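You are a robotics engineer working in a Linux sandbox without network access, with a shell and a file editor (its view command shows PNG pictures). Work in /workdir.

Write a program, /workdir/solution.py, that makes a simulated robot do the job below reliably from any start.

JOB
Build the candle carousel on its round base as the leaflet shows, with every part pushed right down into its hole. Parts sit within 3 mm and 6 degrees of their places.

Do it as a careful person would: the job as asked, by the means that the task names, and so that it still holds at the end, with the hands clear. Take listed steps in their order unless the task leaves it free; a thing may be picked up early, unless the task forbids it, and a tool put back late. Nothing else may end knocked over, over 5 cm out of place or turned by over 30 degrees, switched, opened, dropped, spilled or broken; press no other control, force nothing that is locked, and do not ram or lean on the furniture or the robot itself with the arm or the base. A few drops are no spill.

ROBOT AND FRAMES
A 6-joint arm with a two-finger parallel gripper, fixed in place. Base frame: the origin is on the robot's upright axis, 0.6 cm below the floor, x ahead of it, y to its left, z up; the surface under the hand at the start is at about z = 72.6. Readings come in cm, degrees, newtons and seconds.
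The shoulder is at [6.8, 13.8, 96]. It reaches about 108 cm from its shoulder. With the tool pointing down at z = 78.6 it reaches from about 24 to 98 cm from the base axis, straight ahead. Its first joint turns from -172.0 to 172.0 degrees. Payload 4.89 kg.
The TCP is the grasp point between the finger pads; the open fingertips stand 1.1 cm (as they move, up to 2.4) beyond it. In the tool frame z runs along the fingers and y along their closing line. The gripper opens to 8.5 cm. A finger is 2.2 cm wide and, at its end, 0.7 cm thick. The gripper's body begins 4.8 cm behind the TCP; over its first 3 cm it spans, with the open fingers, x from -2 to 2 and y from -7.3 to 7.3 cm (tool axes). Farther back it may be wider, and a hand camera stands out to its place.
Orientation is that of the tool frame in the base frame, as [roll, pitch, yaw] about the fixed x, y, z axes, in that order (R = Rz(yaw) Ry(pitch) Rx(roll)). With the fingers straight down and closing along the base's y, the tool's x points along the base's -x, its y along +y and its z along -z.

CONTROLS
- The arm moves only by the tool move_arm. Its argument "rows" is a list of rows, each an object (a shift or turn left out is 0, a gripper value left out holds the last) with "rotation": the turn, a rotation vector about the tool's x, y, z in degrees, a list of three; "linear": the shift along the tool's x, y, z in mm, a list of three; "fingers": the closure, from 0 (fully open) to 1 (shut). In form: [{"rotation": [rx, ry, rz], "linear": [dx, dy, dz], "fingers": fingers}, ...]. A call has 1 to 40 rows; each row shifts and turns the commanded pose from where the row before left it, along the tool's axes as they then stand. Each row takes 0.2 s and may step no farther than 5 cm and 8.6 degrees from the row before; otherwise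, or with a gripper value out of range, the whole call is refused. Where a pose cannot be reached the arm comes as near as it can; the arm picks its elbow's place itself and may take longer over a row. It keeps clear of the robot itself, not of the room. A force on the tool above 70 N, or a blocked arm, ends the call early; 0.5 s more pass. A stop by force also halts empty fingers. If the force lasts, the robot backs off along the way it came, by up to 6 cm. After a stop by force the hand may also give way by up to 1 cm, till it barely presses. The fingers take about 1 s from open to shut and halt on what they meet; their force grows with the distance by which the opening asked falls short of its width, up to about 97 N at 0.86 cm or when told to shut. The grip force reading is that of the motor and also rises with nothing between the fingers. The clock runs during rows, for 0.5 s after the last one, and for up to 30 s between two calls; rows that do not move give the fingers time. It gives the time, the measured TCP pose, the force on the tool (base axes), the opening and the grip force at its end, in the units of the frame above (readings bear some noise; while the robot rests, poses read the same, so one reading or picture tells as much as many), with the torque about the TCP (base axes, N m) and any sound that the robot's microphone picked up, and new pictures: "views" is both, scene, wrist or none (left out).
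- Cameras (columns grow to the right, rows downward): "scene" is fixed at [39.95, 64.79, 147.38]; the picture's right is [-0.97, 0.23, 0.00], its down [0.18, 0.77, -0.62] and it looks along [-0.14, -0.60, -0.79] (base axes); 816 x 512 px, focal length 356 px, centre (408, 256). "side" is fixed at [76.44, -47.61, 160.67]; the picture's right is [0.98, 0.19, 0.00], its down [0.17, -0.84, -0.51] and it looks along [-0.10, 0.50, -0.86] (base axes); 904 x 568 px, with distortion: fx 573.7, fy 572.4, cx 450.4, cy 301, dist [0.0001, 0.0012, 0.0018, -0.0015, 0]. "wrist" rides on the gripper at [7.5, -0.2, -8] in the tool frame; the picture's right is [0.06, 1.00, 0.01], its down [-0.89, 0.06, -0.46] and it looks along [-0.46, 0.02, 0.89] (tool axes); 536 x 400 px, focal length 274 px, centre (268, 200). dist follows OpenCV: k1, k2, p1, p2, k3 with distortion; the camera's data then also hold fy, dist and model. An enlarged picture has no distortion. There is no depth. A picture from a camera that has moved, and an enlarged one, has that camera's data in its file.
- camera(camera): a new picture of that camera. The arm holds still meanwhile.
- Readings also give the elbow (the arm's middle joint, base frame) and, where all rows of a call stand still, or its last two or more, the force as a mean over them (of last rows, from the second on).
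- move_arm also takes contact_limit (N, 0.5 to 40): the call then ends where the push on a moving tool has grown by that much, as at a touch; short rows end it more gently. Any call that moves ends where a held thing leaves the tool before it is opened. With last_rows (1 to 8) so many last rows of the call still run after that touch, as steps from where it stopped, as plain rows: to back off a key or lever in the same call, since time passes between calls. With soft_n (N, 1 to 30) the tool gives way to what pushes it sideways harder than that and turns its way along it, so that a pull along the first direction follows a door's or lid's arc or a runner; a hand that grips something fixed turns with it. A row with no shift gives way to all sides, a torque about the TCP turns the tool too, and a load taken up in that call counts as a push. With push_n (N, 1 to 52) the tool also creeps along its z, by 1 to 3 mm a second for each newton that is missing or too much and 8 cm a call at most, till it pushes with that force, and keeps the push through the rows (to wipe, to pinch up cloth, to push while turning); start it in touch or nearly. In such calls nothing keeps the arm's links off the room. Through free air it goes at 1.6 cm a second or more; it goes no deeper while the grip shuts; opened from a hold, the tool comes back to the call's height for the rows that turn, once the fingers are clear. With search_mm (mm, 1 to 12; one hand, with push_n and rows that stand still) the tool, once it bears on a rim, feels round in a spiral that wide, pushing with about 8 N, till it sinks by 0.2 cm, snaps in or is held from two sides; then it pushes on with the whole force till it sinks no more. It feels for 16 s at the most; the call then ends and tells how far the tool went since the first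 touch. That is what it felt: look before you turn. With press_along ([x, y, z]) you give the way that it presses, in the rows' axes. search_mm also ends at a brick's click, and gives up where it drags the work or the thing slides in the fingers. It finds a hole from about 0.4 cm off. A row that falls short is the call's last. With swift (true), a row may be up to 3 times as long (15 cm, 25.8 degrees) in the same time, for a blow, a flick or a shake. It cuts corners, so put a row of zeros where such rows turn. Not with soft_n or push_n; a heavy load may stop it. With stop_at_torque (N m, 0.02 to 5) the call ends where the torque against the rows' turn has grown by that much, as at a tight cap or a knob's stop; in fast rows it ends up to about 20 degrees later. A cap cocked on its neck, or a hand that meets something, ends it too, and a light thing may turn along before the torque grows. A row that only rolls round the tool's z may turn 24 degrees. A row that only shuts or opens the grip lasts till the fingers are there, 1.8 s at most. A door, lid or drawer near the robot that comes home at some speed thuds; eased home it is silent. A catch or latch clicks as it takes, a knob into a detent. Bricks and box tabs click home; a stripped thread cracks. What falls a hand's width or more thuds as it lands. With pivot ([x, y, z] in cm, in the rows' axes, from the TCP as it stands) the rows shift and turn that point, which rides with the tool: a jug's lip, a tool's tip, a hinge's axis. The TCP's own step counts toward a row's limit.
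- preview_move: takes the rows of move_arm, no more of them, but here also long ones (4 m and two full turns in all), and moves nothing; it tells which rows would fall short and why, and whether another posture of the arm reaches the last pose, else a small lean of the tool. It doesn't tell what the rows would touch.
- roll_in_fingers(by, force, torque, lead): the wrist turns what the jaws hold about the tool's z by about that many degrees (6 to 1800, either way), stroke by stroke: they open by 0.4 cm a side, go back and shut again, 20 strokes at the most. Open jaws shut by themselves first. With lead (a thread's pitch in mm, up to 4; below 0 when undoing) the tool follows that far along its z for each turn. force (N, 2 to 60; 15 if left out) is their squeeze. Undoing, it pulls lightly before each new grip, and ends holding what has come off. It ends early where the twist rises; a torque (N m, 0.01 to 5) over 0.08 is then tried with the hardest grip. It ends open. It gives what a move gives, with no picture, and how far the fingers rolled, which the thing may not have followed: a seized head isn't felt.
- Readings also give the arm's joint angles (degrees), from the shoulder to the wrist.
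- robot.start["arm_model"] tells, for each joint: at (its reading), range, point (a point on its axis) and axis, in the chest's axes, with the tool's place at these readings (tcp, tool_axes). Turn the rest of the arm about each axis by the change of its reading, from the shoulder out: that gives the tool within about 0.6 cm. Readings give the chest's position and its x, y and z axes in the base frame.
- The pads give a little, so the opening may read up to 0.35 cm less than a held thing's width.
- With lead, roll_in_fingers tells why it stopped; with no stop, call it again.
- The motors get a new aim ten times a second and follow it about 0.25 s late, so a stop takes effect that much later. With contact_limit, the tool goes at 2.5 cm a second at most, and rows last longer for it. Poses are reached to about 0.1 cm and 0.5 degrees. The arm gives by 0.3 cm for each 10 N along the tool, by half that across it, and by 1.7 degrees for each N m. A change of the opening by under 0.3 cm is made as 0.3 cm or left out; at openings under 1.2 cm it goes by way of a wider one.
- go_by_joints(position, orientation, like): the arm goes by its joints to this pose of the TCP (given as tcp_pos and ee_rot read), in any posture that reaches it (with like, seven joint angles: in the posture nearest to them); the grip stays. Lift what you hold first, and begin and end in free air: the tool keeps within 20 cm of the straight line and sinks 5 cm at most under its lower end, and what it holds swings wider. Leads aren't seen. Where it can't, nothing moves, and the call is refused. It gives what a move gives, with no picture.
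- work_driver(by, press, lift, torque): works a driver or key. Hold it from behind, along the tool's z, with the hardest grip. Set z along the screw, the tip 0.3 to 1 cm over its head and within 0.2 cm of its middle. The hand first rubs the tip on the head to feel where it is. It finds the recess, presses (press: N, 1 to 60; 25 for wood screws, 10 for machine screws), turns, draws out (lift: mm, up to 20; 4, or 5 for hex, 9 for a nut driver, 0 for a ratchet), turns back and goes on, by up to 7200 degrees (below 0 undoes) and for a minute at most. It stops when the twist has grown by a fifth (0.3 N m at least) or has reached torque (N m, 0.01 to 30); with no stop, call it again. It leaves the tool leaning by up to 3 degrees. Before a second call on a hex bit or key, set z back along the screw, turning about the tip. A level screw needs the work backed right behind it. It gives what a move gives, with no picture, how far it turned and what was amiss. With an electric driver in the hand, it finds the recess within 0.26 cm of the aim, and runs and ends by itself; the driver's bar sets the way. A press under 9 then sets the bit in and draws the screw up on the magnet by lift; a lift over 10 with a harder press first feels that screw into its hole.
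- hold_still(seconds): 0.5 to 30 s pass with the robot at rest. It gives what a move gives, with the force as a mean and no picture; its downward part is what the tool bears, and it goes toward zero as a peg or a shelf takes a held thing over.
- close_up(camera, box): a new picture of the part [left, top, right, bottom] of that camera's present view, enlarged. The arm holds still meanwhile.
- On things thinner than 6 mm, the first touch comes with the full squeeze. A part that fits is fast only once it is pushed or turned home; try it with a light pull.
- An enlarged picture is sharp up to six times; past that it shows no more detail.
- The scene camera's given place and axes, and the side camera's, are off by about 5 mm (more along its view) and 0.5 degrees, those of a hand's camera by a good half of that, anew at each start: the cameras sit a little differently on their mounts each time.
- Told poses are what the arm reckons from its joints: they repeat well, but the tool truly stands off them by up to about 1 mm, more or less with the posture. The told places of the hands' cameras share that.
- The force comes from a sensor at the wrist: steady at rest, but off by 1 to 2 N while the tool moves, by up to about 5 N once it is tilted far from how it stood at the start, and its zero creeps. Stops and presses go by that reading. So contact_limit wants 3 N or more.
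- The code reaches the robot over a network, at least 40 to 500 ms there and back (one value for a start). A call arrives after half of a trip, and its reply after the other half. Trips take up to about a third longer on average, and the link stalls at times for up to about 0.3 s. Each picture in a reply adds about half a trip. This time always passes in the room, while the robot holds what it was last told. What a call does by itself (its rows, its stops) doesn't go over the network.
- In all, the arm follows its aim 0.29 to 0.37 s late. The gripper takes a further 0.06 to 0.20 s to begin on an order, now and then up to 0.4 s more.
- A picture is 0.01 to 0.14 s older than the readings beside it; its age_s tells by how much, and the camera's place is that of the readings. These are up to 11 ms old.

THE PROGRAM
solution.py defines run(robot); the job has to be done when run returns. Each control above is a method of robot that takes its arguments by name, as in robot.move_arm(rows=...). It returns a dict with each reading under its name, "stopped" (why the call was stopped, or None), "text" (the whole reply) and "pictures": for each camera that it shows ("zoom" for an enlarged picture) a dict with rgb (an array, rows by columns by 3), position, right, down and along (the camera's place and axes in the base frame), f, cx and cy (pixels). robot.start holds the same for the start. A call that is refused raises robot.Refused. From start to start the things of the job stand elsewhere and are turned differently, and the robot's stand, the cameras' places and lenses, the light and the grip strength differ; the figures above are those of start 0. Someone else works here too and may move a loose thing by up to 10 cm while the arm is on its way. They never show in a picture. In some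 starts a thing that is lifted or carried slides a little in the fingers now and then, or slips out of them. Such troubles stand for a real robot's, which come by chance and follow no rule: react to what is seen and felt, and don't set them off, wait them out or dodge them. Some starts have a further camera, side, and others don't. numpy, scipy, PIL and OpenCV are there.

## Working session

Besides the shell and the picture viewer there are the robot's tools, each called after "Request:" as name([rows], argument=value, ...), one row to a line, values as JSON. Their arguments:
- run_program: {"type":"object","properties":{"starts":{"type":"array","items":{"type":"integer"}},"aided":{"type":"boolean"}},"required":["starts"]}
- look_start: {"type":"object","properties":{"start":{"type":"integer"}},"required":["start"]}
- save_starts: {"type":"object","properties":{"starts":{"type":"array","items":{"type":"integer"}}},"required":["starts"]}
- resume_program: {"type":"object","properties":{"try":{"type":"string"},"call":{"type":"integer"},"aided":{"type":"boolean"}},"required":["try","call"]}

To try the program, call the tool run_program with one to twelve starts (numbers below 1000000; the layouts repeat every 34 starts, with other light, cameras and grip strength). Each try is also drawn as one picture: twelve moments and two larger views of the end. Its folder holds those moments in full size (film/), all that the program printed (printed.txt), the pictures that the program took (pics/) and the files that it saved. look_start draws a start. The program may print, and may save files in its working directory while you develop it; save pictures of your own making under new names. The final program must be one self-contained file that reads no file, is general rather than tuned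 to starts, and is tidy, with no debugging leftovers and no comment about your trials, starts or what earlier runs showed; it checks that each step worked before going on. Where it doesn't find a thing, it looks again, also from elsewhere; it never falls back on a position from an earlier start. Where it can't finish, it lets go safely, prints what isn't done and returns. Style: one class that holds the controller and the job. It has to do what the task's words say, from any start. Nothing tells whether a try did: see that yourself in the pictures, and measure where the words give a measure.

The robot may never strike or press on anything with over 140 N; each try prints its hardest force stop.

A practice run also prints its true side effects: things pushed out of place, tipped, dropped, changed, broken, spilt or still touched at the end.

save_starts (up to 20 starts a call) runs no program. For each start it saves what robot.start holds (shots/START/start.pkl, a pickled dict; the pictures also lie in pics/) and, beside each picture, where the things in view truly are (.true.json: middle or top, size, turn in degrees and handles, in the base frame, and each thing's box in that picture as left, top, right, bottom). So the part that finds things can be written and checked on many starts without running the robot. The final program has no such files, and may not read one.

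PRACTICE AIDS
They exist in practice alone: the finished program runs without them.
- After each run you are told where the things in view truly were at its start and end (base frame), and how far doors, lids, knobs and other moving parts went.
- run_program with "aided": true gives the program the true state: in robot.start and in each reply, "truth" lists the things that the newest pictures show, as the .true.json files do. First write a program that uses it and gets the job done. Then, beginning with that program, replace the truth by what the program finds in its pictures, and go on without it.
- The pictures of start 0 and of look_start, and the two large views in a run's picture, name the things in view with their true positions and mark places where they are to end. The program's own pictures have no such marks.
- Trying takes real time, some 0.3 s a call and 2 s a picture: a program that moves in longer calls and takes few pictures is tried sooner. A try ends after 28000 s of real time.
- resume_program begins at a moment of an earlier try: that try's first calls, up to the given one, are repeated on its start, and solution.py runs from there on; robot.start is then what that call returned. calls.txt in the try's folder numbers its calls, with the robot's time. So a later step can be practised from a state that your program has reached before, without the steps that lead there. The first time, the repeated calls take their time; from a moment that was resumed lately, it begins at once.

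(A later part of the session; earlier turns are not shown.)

```bash
cd /workdir && sed -n 1,300p src/n_job.py
```

```text
    def missing(self, kind):
        return ORDER[kind] - sum(part.kind == kind for part in self.parts)

    def convincing(self, result):
        """Whether a fit to one picture shows that the thing is there. Less will do when it has been seen again and again."""
        return result.support > 0.33 - 0.04 * min(self.failures, 3)

    def search(self, views, centre=None):
        """Finds the parts that aren't accounted for, all over the table or near a place."""
        x, y, z = spots = np.mgrid[-27:44:0.6, -41:64:0.6, -0.6:24:0.6].reshape(3, -1)
        zones = np.select([(x < 20) & (y < 38) & ((z < 11) | (np.hypot(x, y) < 11)), (x < 32) & (y < 45) & (z < 11),
                           (x > 1) & (z < 4) & (self.searching_widely() or centre is not None)], [1, 2, 3])
        spots = put(self.tray.pose, spots.T)
        behind = put(inv(self.leaflet.pose @ LEAFLET_LEAN), spots)
        zones[(behind[:, 0] > 0) & (abs(behind[:, 1]) < 22)] = 0
        if centre is not None:
            zones = 1 * ((zones > 0) & (np.linalg.norm(spots - centre, axis=1) < 16))
        kinds, known = ("turntable", "candle", "cross", "tree", "hub", "vane"), len(self.parts)
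        quests = [*product((True, False), kinds), (True, "pillar"), (False, "pillar")]
        for zone, (upright, kind) in product(range(1, zones.max() + 1), quests):
            self.parts += find_parts(kind, self.missing(kind), upright, views, self.others(), spots[zones == zone])
            if zone == 1 and upright and self.missing(kind):
                self.search_holes(kind, views)
        for part in self.parts[known:]:
            match_holes(part, views, self.others(part))
            fit(part, showing(views, part), self.others(part), 0.3)

    def search_holes(self, kind, views):
        """Looks for parts by their edges alone, in the holes that take them, where their colour may not stand out."""
        holder = self.holder(kind)
        places = list(holder.pose @ seats_of(kind, self.scale)) if holder else []
        if kind == "pillar":
            places += list(self.tray.pose @ shift((RACK_HOLES - SEATS[kind].depth * Z) * self.scale))
        for part in (thing_at(kind, at, self.scale) for at in places):
            if (self.missing(kind) and fit(part, showing(views, part), self.others(), 0.7).support > 0.36
                    and not overlaps(part, self.others())):
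                self.parts.append(part)

    def survey(self):
        views = self.calibrate(self.find_tray() + self.look_round())
        self.palette = palette_of(views, self.tray)
        for view in views:
            view.colours = colours_in(view, self.palette)
        self.leaflet, self.base = find_leaflet(views, self.tray), thing_at("base", self.tray.pose, self.scale)
        self.set_tray(self.tray.pose, "tray")
        self.fixed[2:] = self.leaflet, self.base
        self.search(views)

    def glance(self, *things, margin=1.0):
        """An enlarged picture of the things from where the hand stands."""
        points = np.vstack([put(thing.pose, thing.shape.skin) for thing in things])
        return self.picture((points[:, None] + ring(margin, 4)).reshape(-1, 3))

    def measure_grip(self, view):
        """Finds how the held part sits in the fingers, and tells how far it has slid.

        One picture tells little of the distance along the line of sight, so the part is taken to sit as before unless
        another pose fits clearly better.
        """
        part, closing = self.held, self.tool[:3, 1]
        pads = put(self.tool, (fingertip(self.gap) - 0.7) * Z)
        across, down = unit(np.cross(closing, pads - view.eye[:3, 3])), closing[2] * closing - Z
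        axes = np.stack([across, closing, np.cross(across, closing)], 1)

        def tried(start, slack, doubt):
            trial = thing_at(part.kind, start, self.scale)
            trial.support = fit(trial, [view], self.others(), 0.4, slack, axes, centre=pads).support
            trial.moved = apart(part.shape, trial.pose, part.pose)
            trial.merit = trial.support + 0.3 * in_colour(trial, view) - 0.03 * trial.moved - doubt
            return trial

        doubt = 0.08 if part.kind == "candle" else 0.01
        trials = [tried(part.pose, (0.03, 0.05, 0, 0.3, 0.3, 0.3), 0), tried(part.pose, (0.5, 0.1, 0, 2, 8, 2), doubt)]
        has_slid = abs((put(trials[1].pose @ inv(part.pose), pads) - pads) @ across) > 0.15
        trials += [tried(shift(sag * down) @ about(pads, turn(closing, tip)) @ part.pose, (0.5, 0.1, 0.3, 2, 8, 2),
                         1.3 * doubt if has_slid else 0.11)
                   for sag, tip in [*product((0, 0.6, 1.2, 1.8, -0.6), (0, -12, 12, -28, 28)),
                                    *product((-1.8, -1.2, 2.4, 3), [0])]]
        best = max(trials, key=lambda trial: trial.merit)
        LOG("grip", view, [best], slid=best is not trials[0] and best is not trials[1], support=np.array([trials[0].support, best.support]), move=axes.T @ (put(best.pose @ inv(part.pose), pads) - pads), turn=np.degrees(axes.T @ rotvec(best.pose @ inv(part.pose))))
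        if best.support < 0.25:
            self.check_hold()
            raise RuntimeError(f"the {part.kind} isn't seen in the fingers")
        part.pose, part.grip = best.pose, inv(self.tool) @ best.pose
        return best.moved

    # ------------------------------------------------------------ handling parts

    def holder(self, kind):
        """The thing that takes parts of that kind, if it is in its place."""
        return next((thing for thing in [self.base] + self.seated() if thing.kind == SEATS[kind].holder), None)

    def seated(self, kind=None):
        return [part for part in self.parts if part.seat is not None and kind in (None, part.kind)]

    def free_seats(self, kind):
        """Every pose that a further part of that kind may take. The cramped seats by the leaflet come first."""
        seats = seats_of(kind, self.scale)
        for part in self.seated(kind):
            seats = seats[np.linalg.norm(seats[:, :3, 3] - part.seat[:3, 3], axis=1) > 0.5]
        seats = (seats[:, None] @ symmetries(kind)).reshape(-1, 4, 4)
        poses = self.holder(kind).pose @ seats
        toward = (inv(self.tray.pose) @ poses)[:, 0, 3]
        return Record(poses=poses, seats=seats, costs=0.3 * (toward.max() - toward), rise=SEATS[kind].depth + 2)

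    def free_places(self, part):
        """Where a part may be laid down, with the cost of taking it from there to its seat."""
        places, onward = resting_places(part.kind, self.others(part), self.tray), 3.0
        if part.kind != "vane":
            onward = [way.cost for way in handlings(part.kind, self.scale, self.others(part), places.poses,
                                                    self.free_seats(part.kind), np.zeros, 20.0)]
        places.costs = places.costs + onward + 1
        return places

    def choose(self, parts, goals, bound=np.inf):
        """The best way to take one of the parts to one of the goals, if there is any that costs under the bound."""
        best = None
        for part in sorted(parts, key=lambda part: -part.pose[2, 2]):
            way, = handlings(part.kind, self.scale, self.others(part), part.pose[None], goals, self.whims, bound)
            if way.grip:
                best, bound = Record(**vars(way), part=part, goals=goals), way.cost
        return best

    def whims(self, count):
        """Random costs that grow with the failures in a row, so that a choice that failed isn't repeated."""
        return self.chance.random(count) * min(self.failures, 4)

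    def settle(self, tool, within):
        """Brings the tool gently to a pose close by."""
        for _ in range(3):
            if np.linalg.norm((self.tool[:3, 3] - tool[:3, 3]) * [1, 1, 0.3]) < within:
                break
            if self.slide(tool, 0.5, contact_limit=6):
                raise RuntimeError("the hand met something")

    def grasp(self, plan):
        """Goes to a part, looks at it once more and closes the fingers on it."""
        part, grip, width = plan.part, inv(plan.tool) @ plan.part.pose, plan.grip.width
        self.fingers(width + PLAY)
        if not self.travel(plan.tool @ shift(-BACK_OFF * Z)):
            raise RuntimeError(f"there is no clear way to the {part.kind}")
        seen, view = thing_at(part.kind, part.pose, self.scale), self.glance(part, margin=1.5)
        result = fit(seen, [view], self.others(part), 0.4, (0.3, 0.3, 0, 0, 0, 2))
        LOG("before", view, [seen], support=result.support, move=seen.pose[:3, 3] - part.pose[:3, 3], tilt=angle(plan.tool[:3, 2], -Z), cost=plan.cost, skew=plan.grip.skew, grip=grip[:3, 3], axis=grip[:3, 2])
        if not self.convincing(result) or apart(part.shape, part.pose, seen.pose) > 0.5:
            raise RuntimeError(f"the {part.kind} isn't where it was")
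        part.pose, tool = seen.pose, seen.pose @ inv(grip)
        met = self.slide(tool @ shift(-1.5 * Z), 0.5, contact_limit=5) or self.slide(tool, 0.3, contact_limit=5)
        if not met or np.linalg.norm(self.tool[:3, 3] - tool[:3, 3]) < 0.25:
            gently = [{**STILL, "fingers": closure(width + share * PLAY)} for share in (0.6, 0.2, -0.25)]
            # The cross is held in its inner corners by the edges of the pads, where a hard squeeze would force it out.
            lightly = part.kind == "cross" and not plan.grip.skew
            self.send((gently + [STILL] if lightly else gently[:2] + [{"fingers": 1.0}]) + [STILL] * 5)
            LOG("shut", error=(inv(tool) @ self.tool)[:3, 3], gap=self.gap - width, force=self.force, squeeze=_S.last["grip_force"])
            if (0.12 if part.kind == "vane" else width - (0.17 if lightly else 0.35)) < self.gap < width + 0.3:
                self.held, self.weight = part, self.force
                part.grip, part.width, part.pinch = inv(self.tool) @ part.pose, self.gap, self.gap
                return
            self.fingers(max(self.gap, width) + PLAY)
        self.slide(tool @ shift(-BACK_OFF * Z), 0.6)
        raise RuntimeError(f"the fingers didn't get the {part.kind}")

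    def release(self, part):
        self.held = None
        self.fingers(part.width + PLAY)
        if part.kind == "cross":
            # A finger may stay wedged in an inner corner. A short way down frees it.
            self.slide(shift(-0.4 * Z) @ self.tool, 0.1, contact_limit=5)
            self.slide(self.tool @ shift(-1.5 * Z), 0.15)
        self.slide(self.tool @ shift(-BACK_OFF * Z), 0.6)

    def take(self, plan):
        """Picks a part up, and tells whether it sits squarely in the fingers."""
        part = plan.part
        part.pose = plan.tool @ shift(-plan.aside * Y) @ inv(plan.grip.tool)
        self.grasp(plan)
        squared = 0 < plan.grip.skew < 50 and abs(self.gap - 0.79 * self.scale) < 0.12
        part.grip = inv(plan.grip.square) if squared else shift(plan.aside * Y) @ part.grip
        ways = np.vstack([Z, ring(0.5, 8, 0, 1), ring(1, 8, 0, 1)])
        room = [clearance(self.others(self.tray, self.base), shift(np.outer([1, 2, 3], way)) @ self.tool, self.gap, self.load(), 0.1)
                for way in ways]
        for lift in (3, 2):
            if self.slide(shift(lift * ways[np.round(np.sum(room, 1), 1).argmax()]) @ self.tool, 0.4):
                raise RuntimeError(f"the {part.kind} didn't come up")
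            if self.measure_grip(self.glance(part)) < 1.0:
                break
        return squared or not plan.grip.skew

    def carry(self, goals):
        """Brings the held part over the best of the goals, and tells which that is, if it gets to any."""
        part = self.held
        tools, loose = goals.poses @ inv(part.grip), [other for other in self.others(*self.fixed) if other.seat is None]
        costs = (goals.costs + access(self.others(), shift(0.15 * Z) @ tools, part.width, goals.rise)
                 + 20 * (distance_to(loose, put(goals.poses, part.shape.skin), 1.0).min(1) < 0.1)
                 + np.abs(joints_for(tools) - joints_for(self.tool)).max(1) / 300 + self.whims(len(tools)))
        for index in np.argsort(costs)[:6]:
            if np.isfinite(costs[index]) and self.travel(shift(goals.rise * Z) @ tools[index]):
                return index
        return None

    def sight(self, part, holder):
        """A picture of a part at or over its seat, and what takes the part as that picture shows it."""
        near = put(holder.pose, holder.shape.points)
        near = near[(np.linalg.norm((near - part.pose[:3, 3])[:, :2], axis=1) < 8) & (near[:, 2] < part.pose[2, 3] + 3)]
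        view = self.picture(np.vstack([near, put(part.pose, part.shape.skin)]))
        seen = thing_at(holder.kind, holder.pose, self.scale)
        others = self.others(holder, part) + [part]
        twist = 10 * (part.kind in ("tree", "vane"))
        slack = (0.2, 0.2, 0.1, 0, 0, 0.3) if holder is self.base else (0.2, 0.2, 0.05, 0.5, 0.5, twist)
        result = fit(seen, [view], others, 0.4, slack)
        LOG("holder", view, [seen, part], support=result.support, samples=result.samples, move=seen.pose[:3, 3] - holder.pose[:3, 3], turn=np.degrees(rotvec(seen.pose @ inv(holder.pose))))
        if not self.convincing(result):
            if result.samples > 120:
                raise RuntimeError(f"the {holder.kind} isn't where it was")
            seen.pose = holder.pose
        if holder is not self.base:
            self.move_with(holder, seen.pose @ inv(holder.pose))
        return view, seen

    def move_with(self, holder, motion):
        """Notes that a part has moved, and with it all that it carries."""
        holder.pose = motion @ holder.pose
        for part in self.seated():
            if SEATS[part.kind].holder == holder.kind:
                self.move_with(part, motion)

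    def aim(self, seat):
        """From pictures taken just over the seat, the tool poses at which the held part enters and is home."""
        part, holder, depth = self.held, self.holder(self.held.kind), SEATS[self.held.kind].depth * self.scale
        aside = {"cross": -3.0 * X, "hub": 3.5 * Y}.get(part.kind, 0 * Y)
        self.settle(shift((depth + 0.8) * Z) @ holder.pose @ seat @ inv(part.grip) @ shift(aside), 0.3)
        view, seen = self.sight(part, holder)
        self.measure_grip(view)
        home = seen.pose @ seat
        entry = shift(depth * Z) @ home
        if part.kind == "cross":
            entry[:2, 3] = put(self.sight(part, self.holder("hub"))[1].pose, SHAFT_TOP * self.scale * Z)[:2]
        tools = np.stack([entry, home]) @ inv(part.grip)
        if clearance(self.others(), tools, self.gap).min() < -0.2:
            raise RuntimeError(f"the hand has no room as the {part.kind} now sits in it")
        self.settle(shift(0.6 * Z) @ tools[0], 1.0)
        return tools

    def enter(self, seat):
        """Lowers the held part gently till it is in its hole, and gives the tool pose at which it will be home."""
        kind, fitting = self.held.kind, SEATS[self.held.kind]
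        for spread in (0.12, 0.24):
            entry, home = self.aim(seat)
            ray = self.held.pose[:3, 3] - (self.tool @ self.lens)[:3, 3]
            nudges = [0 * Z, *ring(spread, 6, np.degrees(np.arctan2(ray[1], ray[0])))[[3, 0, 2, 5, 4, 1]]]
            for count, nudge in enumerate(nudges):
                self.settle(shift(nudge + 0.3 * Z) @ entry, 0.06)
                self.weigh()
                inside = shift(nudge - (min(fitting.depth, 1.7) + 0.1) * Z) @ entry
                self.slide(inside, 0.2, contact_limit=4)
                LOG("down", nudge=nudge, off=self.tool[:3, 3] - entry[:3, 3], force=self.force - self.weight)
                sunk = entry[2, 3] - self.tool[2, 3]
                if sunk > fitting.entered or sunk > 0.08 and self.fits_tightly(entry, inside):
                    return home
                if count == 0:
                    nudges.insert(1, np.clip(sunk * ray / ray[2], -0.4, 0.4) * [1, 1, 0])
                self.slide(shift((max(sunk, 0) + 0.5) * Z) @ self.tool, 0.3)
        raise RuntimeError(f"the {kind} doesn't find its hole")

    def fits_tightly(self, entry, inside):
        """Whether the held part has stopped in a tight hole, where it yields to a push and resists a pull, or on the rim."""
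        fitting, touch = SEATS[self.held.kind], self.tool[2, 3]
        if self.held.kind in ("cross", "vane"):
            return False
        self.slide(inside, 0.1, contact_limit=fitting.push)
        LOG("down", off=self.tool[:3, 3] - entry[:3, 3], force=self.force - self.weight, firm=True)
        if entry[2, 3] - self.tool[2, 3] > (0.35 if self.tool[2, 3] < touch - 0.17 else fitting.entered):
            return True
        pushed = self.tool
        self.slide(shift((0.3 + 0.03 * max(self.force[2] - self.weight[2], 0)) * Z) @ pushed, 0.15)
        self.send([STILL] * 4)
        LOG("NOTE", pull=self.force - self.weight)
        if self.force[2] > self.weight[2] - 1.2:
            return False
        self.slide(pushed, 0.15)
        return True

    def thread(self, cross, home):
        """Runs the held cross down the shaft as far as the light grip takes it, and lets go."""
        cross.pinch = 0.0
        try:
            self.fingers(cross.width - 0.65)
            for rise in (4.5, 2, 0):
                if self.tool[2, 3] > home[2, 3] + rise - 0.3:
                    met = self.slide(shift(rise * Z) @ home, 0.4, contact_limit=24)
                    LOG("push", off=self.tool[:3, 3] - home[:3, 3], force=self.force - self.weight, gap=self.gap, squeeze=_S.last["grip_force"])
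                    if self.measure_grip(self.glance(cross)) > 0.6 or met:
                        break
            self.ease(cross)
        finally:
            self.release(cross)

    def press(self, part, home, shares):
        """Pushes a part till the tool is home, with growing shares of the part's usual push."""
```

```bash
cd /workdir && sed -n 300,600p src/n_job.py
```

```text
        """Pushes a part till the tool is home, with growing shares of the part's usual push."""
        for share in shares:
            for _ in range(6):
                height, push = self.tool[2, 3], min(SEATS[part.kind].push * share, 52)
                self.send([STILL] * 5, push_n=push, press_along=(-self.tool[2, :3]).tolist())
                LOG("push", off=self.tool[:3, 3] - home[:3, 3], force=self.force - self.weight)
                if self.tool[2, 3] > height - 0.05 or self.tool[2, 3] < home[2, 3] - 0.2:
                    break
            if self.tool[2, 3] < home[2, 3] + 0.12:
                break
        self.ease(part)

    def push_on_top(self, part, seat, shares):
        """Pushes a part that stands in its hole down and straight, with the fingertips on top of it."""
        place, gap = top_of(part.kind, self.scale)
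        if part.kind == "hub" and self.seated("vane"):
            place = place + top_of("vane", self.scale)[0] * Z
        top = pose((swing(part.pose[:3, 2], Z) @ part.pose)[:3, :3], put(part.pose, place))
        tools = top @ pushes(0 * Z, gap, (0,) if part.kind in ("cross", "hub") else (0, 12, 25))
        askew = 90 - abs(angle(tools[:, None, :3, 0], (top @ symmetries(part.kind))[:, :3, 0]) - 90).max(1)
        costs = (access(self.others(), shift(0.6 * Z) @ tools, gap, BACK_OFF) + (angle(tools[:, :3, 2], -Z) + askew) / 10
                 + np.abs(joints_for(tools) - joints_for(self.tool)).max(1) / 100)
        touch = tools[costs.argmin()]
        home = shift(-part.proud * Z) @ touch
        if part.kind == "cross":
            home = self.base.pose @ seat @ shift(place) @ inv(top) @ touch
        self.fingers(gap)
        LOG("NOTE", top=costs.min(), down=(touch - home)[2, 3])
        if np.isfinite(costs.min()) and self.travel(shift(BACK_OFF * Z) @ touch):
            self.settle(shift(2 * Z) @ touch, 0.08)
            self.weigh()
            self.slide(shift(-0.1 * Z) @ touch, 0.3, contact_limit=5)
            self.slide(shift(-0.1 * Z) @ home, 0.4, contact_limit=SEATS[part.kind].push)
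            self.press(part, home, shares)
            self.slide(shift(BACK_OFF * Z) @ self.tool, 0.4)

    def ease(self, part):
        """Takes the push off a part. The turntable tips when a tree is pushed, and is let come level again."""
        level = self.tool[2, 3] + 0.22 * (part.kind == "tree")
        for _ in range(3):
            give = np.clip((self.force - self.weight) * [0.015, 0.015, 0.04], -0.3, 2)
            self.slide(shift(give + (level - self.tool[2, 3]) * Z) @ self.tool, 0.2)
            LOG("ease", off=self.tool[2, 3] - level, force=self.force - self.weight)
            if self.tool[2, 3] > level - 0.06:
                break

    def check_seat(self, part, seat):
        """Makes sure that a part that has just been let go stays in its hole."""
        part.pose = at_rest(part.kind, self.holder(part.kind), seat)
        view, holder = self.sight(part, self.holder(part.kind))
        result = fit(part, [view], self.others(part), 0.4, (0.03, 0.03, 0.1, 2, 2, 2), centre=part.pose[:3, 3])
        off = inv(holder.pose @ seat) @ part.pose
        LOG("seated", view, [part], support=np.array([result.support]), off=off[:3, 3], turn=np.degrees(rotvec(off)))
        if not self.convincing(result) or angle(off[:3, 2], Z) > 12:
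            raise RuntimeError(f"the {part.kind} isn't seen in its hole")
        part.seat, part.proud = seat, 0.0

    def insert(self):
        """Puts the held part in, and tells whether it could be done as the part is held."""
        part, goals = self.held, self.free_seats(self.held.kind)
        for _ in range(3):
            index = self.carry(goals)
            if index is None:
                return False
            if self.measure_grip(self.glance(part)) < 0.5:
                break
        seat = goals.seats[index]
        home = self.enter(seat)
        if part.kind == "cross":
            self.thread(part, home)
            self.push_on_top(part, seat, FIRST_PUSHES)
        else:
            self.press(part, home, FIRST_PUSHES)
            if abs(self.tool[2, 3] - home[2, 3]) > 0.4:
                self.measure_grip(self.glance(part))
                if angle(part.pose[:3, 2], Z) > 12:
                    raise RuntimeError(f"the {part.kind} has turned in the fingers")
            self.release(part)
        self.check_seat(part, seat)
        if len(self.seated(part.kind)) == ORDER[part.kind]:
            self.inspect()
        return True

    def push_again(self, part):
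        """Pushes a part that stands proud harder, or straightens the hub that the pushes on single vanes have cocked."""
        part.pushes += 1
        self.push_on_top(part, part.seat, HARDER_PUSHES if part.proud > FLUSH else FIRST_PUSHES[:1])
        self.inspect()

    def lay_down(self, places):
        """Lays the held part on one of the places, and finds it there again."""
        part, index = self.held, self.carry(places)
        if index is None:
            raise RuntimeError(f"there is no way to lay the {part.kind} down")
        self.slide(shift(-0.15 * Z) @ places.poses[index] @ inv(part.grip), 0.25, contact_limit=3)
        self.release(part)
        self.find_again(part)

    def drag(self, parts):
        """Draws a part that the fingers can't get round toward open space, under a light push of the shut fingertips."""
        part = parts[self.failures % len(parts)]
        things, middle, skin = self.others(part), put(part.pose, part.shape.middle), put(part.pose, part.shape.skin)
        column = middle + np.arange(part.shape.radius, -0.1, -0.1)[:, None] * Z
        touches = pushes(column[(distance_to([part], column, 1.0) < 0.7).argmax()] - 0.4 * Z, 0, (0, 25, 50))
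        reach = access(things, touches, 0, 3.0)
        touches, reach = touches[np.argsort(reach)[:24]], np.sort(reach)[:24]
        ways, shares = ring(3.0, 16), np.array([0, 0.3, 0.6, 1])[:, None, None]
        room = distance_to(things, skin + 0.3 * Z + (shares * ways)[:, :, None], 3.0)
        outward = np.maximum(-20 - put(inv(self.tray.pose), skin + ways[:, None])[..., 0].min(1), 0)
        squeeze = np.minimum(clearance(things, shift(shares * ways)[:, :, None] @ touches, 0).min(0) - 0.2, 0)
        openness = room.mean((0, 2)) + 5 * room.min(2).mean(0) - outward - self.whims(16) / 10
        costs = reach / 10 - 20 * squeeze - openness[:, None]
        way, touch = np.unravel_index(costs.argmin(), costs.shape)
        self.fingers(0.1)
        if not (np.isfinite(costs.min()) and self.travel(shift(3 * Z) @ touches[touch])):
            raise RuntimeError(f"no {part.kind} can be taken")
        self.slide(shift(-1.0 * Z) @ touches[touch], 0.25, contact_limit=3)
        LOG("drag", way=self.tray.pose[:3, :3].T @ ways[way], cost=costs.min(), off=self.tool[:3, 3] - touches[touch][:3, 3], force=self.force)
        self.slide(shift(ways[way]) @ self.tool, 0.2, push_n=5, press_along=(-self.tool[2, :3]).tolist())
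        LOG("drag", off=self.tool[:3, 3] - touches[touch][:3, 3], force=self.force)
        self.slide(shift(BACK_OFF * Z) @ self.tool, 0.6)
        self.find_again(part)

    def find_again(self, part):
        spot = np.r_[put(part.pose, part.shape.middle)[:2], self.tray.pose[2, 3]]
        views = [self.look(spot, 13, self.side(azimuth, 28), 30) for azimuth in (90, 180, 270, 0)]
        self.forget(part)
        self.search(views, spot)
        LOG("laid", views[-1], self.parts[-1:], parts=len(self.parts), moved=apart(part.shape, part.pose, self.parts[-1].pose))

    def add(self, kind):
        """Puts one more part of the kind in, or else lays one where it is easier to take."""
        loose = [part for part in self.parts if part.kind == kind and part.seat is None]
        if not loose:
            raise RuntimeError(f"a {kind} is missing")
        for radius in (10, 18, np.inf):
            # What lies on or by the base goes first, as the growing carousel will shut it in.
            near = [part for part in loose if np.linalg.norm(
                put(inv(self.base.pose) @ part.pose, part.shape.skin)[:, :2], axis=1).min() < radius * self.scale]
            plan = near and self.plan(near)
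            if plan:
                break
        direct = plan and plan.goals.seats is not None
        if not plan:
            self.drag(loose)
        elif not (self.take(plan) and (direct or plan.grip.skew) and self.insert()):
            self.lay_down(self.free_places(plan.part) if direct else plan.goals)

    def plan(self, parts):
        """The best way to take one of the parts to a seat, at once or by way of a free place."""
        best = self.choose(parts, self.free_seats(parts[0].kind))
        for part in parts:
            if not best or best.cost > 6:
                best = self.choose([part], self.free_places(part), best.cost if best else np.inf) or best
        return best

    # ------------------------------------------------------------ checking the work

    def look_at_carousel(self):
        height = max([put(part.pose, part.shape.skin)[:, 2].max() - self.tray.pose[2, 3] for part in self.seated()] + [4])
        return [self.look(put(self.base.pose, height / 2 * Z), 14, self.side(azimuth, 52), 36, subjects=self.seated())
                for azimuth in (95, 155, 205, 265)]

    def inspect(self):
        """Checks what is built so far. If a part seems to have come out, a wider look round has to confirm it."""
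        built = self.seated()
        self.review(self.look_at_carousel(), built)
        self.unsure = len(self.seated()) < len(built)

    def find_base(self, views):
        """Notes where the base now stands, as it lies loose on the tray."""
        views, others = showing(views, self.base)[-8:], self.others(self.base)

        def tried(start, reach):
            trial = thing_at("base", start, self.scale)
            trial.support = fit(trial, views, others, reach, (3, 3, 0, 0, 0, 20)).support
            return trial

        trials = [tried(self.base.pose, 0.5)]
        if trials[0].support < 0.45:
            evidence = evidence_for({"brown"}, views, [self.tray], self.tray)
            starts = self.base.pose @ shift(np.mgrid[-12:12.5:0.5, -12:12.5:0.5, :1].reshape(3, -1).T)
            inner, outer = (evidence("brown", put(starts, ring(radius, 36, 0, BASE_TOP) * self.scale)) for radius in (10.3, 12))
            trials += [tried(start @ turn(Z, yaw), 1.5) for start in (self.base.pose, starts[(inner - outer).sum(1).argmax()])
                       for yaw in range(-40, 50, 10)]
        best = max(trials, key=lambda trial: trial.support)
        LOG("review", kind="base", support=best.support, first=trials[0].support, moved=apart(best.shape, best.pose, self.base.pose))
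        if best.support > 0.33 and apart(best.shape, best.pose, self.base.pose) > 0.15:
            self.move_with(self.base, best.pose @ inv(self.base.pose))

    def review(self, views, parts):
        """Checks the parts against the views, and searches for those that are no longer where they were."""
        self.find_base(views)
        faint = []
        for part in sorted(parts, key=lambda part: list(ORDER).index(part.kind)):
            holder = part.seat is not None and self.holder(part.kind)
            trials = [thing_at(part.kind, at, self.scale) for at in (part.pose, at_rest(part.kind, holder, part.seat) if holder else part.pose)]
            fits = [(fit(trial, showing(views, part), self.others(part), reach), trial) for trial, reach in zip(trials, (0.9, 0.5))]
            result, seen = max(fits, key=lambda pair: pair[0].support)
            LOG("review", kind=part.kind, support=result.support, samples=result.samples, moved=apart(part.shape, part.pose, seen.pose))
            if result.support > 0.33:
                part.pose = seen.pose
            elif result.samples > 60:
                self.forget(part)
                if result.support > 0.22:
                    faint.append(part)
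        self.search(views)
        for part in faint:
            if self.missing(part.kind):
                self.parts.append(part)
        for kind in ORDER:
            self.sort_out(kind, views)
        LOG("sorted", views[-1], self.seated(), proud=" ".join("%s%.2f" % (p.kind[:2], p.proud) for p in self.seated()), parts=len(self.parts))

    def sort_out(self, kind, views):
        """Notes which parts of a kind are in their holes, and by how much they stand proud."""
        holder, fitting, inside = self.holder(kind), SEATS[kind], []
        place = seats_of(kind, self.scale)[0, :3, 3]
        for part in (part for part in self.parts if part.kind == kind):
            part.seat = None
            if holder:
                own = inv(holder.pose) @ part.pose
                part.proud = own[2, 3] - place[2]
                if (abs(np.hypot(*own[:2, 3]) - np.hypot(*place[:2])) < 0.45 and angle(own[:3, 2], Z) < 13
                        and -0.5 < part.proud < fitting.depth * self.scale - 0.2):
                    inside.append(part)
        if holder and kind in ("tree", "vane"):
            if inside:
                x, y, _ = np.array([put(inv(holder.pose) @ part.pose, part.shape.middle) for part in inside]).T
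                twist = np.angle(np.sum((x + 1j * y) ** ORDER[kind]), deg=True) / ORDER[kind]
                holder.pose = holder.pose @ turn(Z, twist)
            else:
                match_holes(holder, views, self.others(holder))
        for part in inside:
            free = self.free_seats(kind)
            nearest = apart(part.shape, free.poses, part.pose).argmin()
            if np.linalg.norm((free.poses[nearest] - part.pose)[:2, 3]) < 0.5:
                part.seat = free.seats[nearest]

    # ------------------------------------------------------------ the job

    def due(self):
        """The kinds of part that aren't all in, in the leaflet's order."""
        return [kind for kind, count in ORDER.items() if len(self.seated(kind)) < count]

    def step(self):
        """Does what is due next, and tells whether there was anything left to do."""
        amiss = [part for part in self.seated() if part.pushes < 3 and (
            part.proud > FLUSH or part.kind == "hub" and not self.due() and angle(part.pose[:3, 2], Z) > 1.6)]
        if self.palette is None:
            self.survey()
            self.unsure = len(self.parts) < sum(ORDER.values())
        elif self.held:
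            self.slide(shift((SEATS[self.held.kind].depth + 1) * Z) @ self.tool, 0.4, contact_limit=8)
            if self.failures % 2 == 0 or not self.insert():
                self.lay_down(self.free_places(self.held))
        elif self.unsure:
            self.review(self.look_round() + self.look_at_carousel(), self.parts)
            self.unsure = False
        elif amiss:
            self.push_again(amiss[0])
        elif self.due():
            self.add(self.due()[0])
        else:
            return False
        return True

    def build(self):
        most, idle = 0, 0
        while idle < PATIENCE:
            MARK(self, (self.due() + [None])[0])
            try:
                if not self.step():
                    break
            except (RuntimeError, self.robot.Refused) as trouble:
                print(trouble)
                LOG("TROUBLE", what=str(trouble))
                self.failures, self.unsure = self.failures + 1, True
            idle += 1
            if len(self.seated()) > most:
                most, idle, self.failures = len(self.seated()), 0, 0
        self.finish()

    def finish(self):
        """Leaves the hand empty and clear, and tells what isn't done."""
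        try:
            if self.held:
                self.carry(resting_places(self.held.kind, self.others(), self.tray))
                self.slide(shift(-20 * Z) @ self.tool, 0.4, contact_limit=4)
                self.release(self.held)
            if self.tray:
                self.look(self.on_tray(12 * Z), 16, self.side(180, 25), 48)
        except (RuntimeError, self.robot.Refused) as trouble:
            print(trouble)
        undone = [f"{ORDER[kind] - len(self.seated(kind))} x {kind} not put in" for kind in self.due()]
        undone += [f"a {part.kind} stands {10 * part.proud:.0f} mm proud" for part in self.seated() if part.proud > 0.3]
        print("Not done: " + ", ".join(undone) if undone else "The carousel is built.")
```

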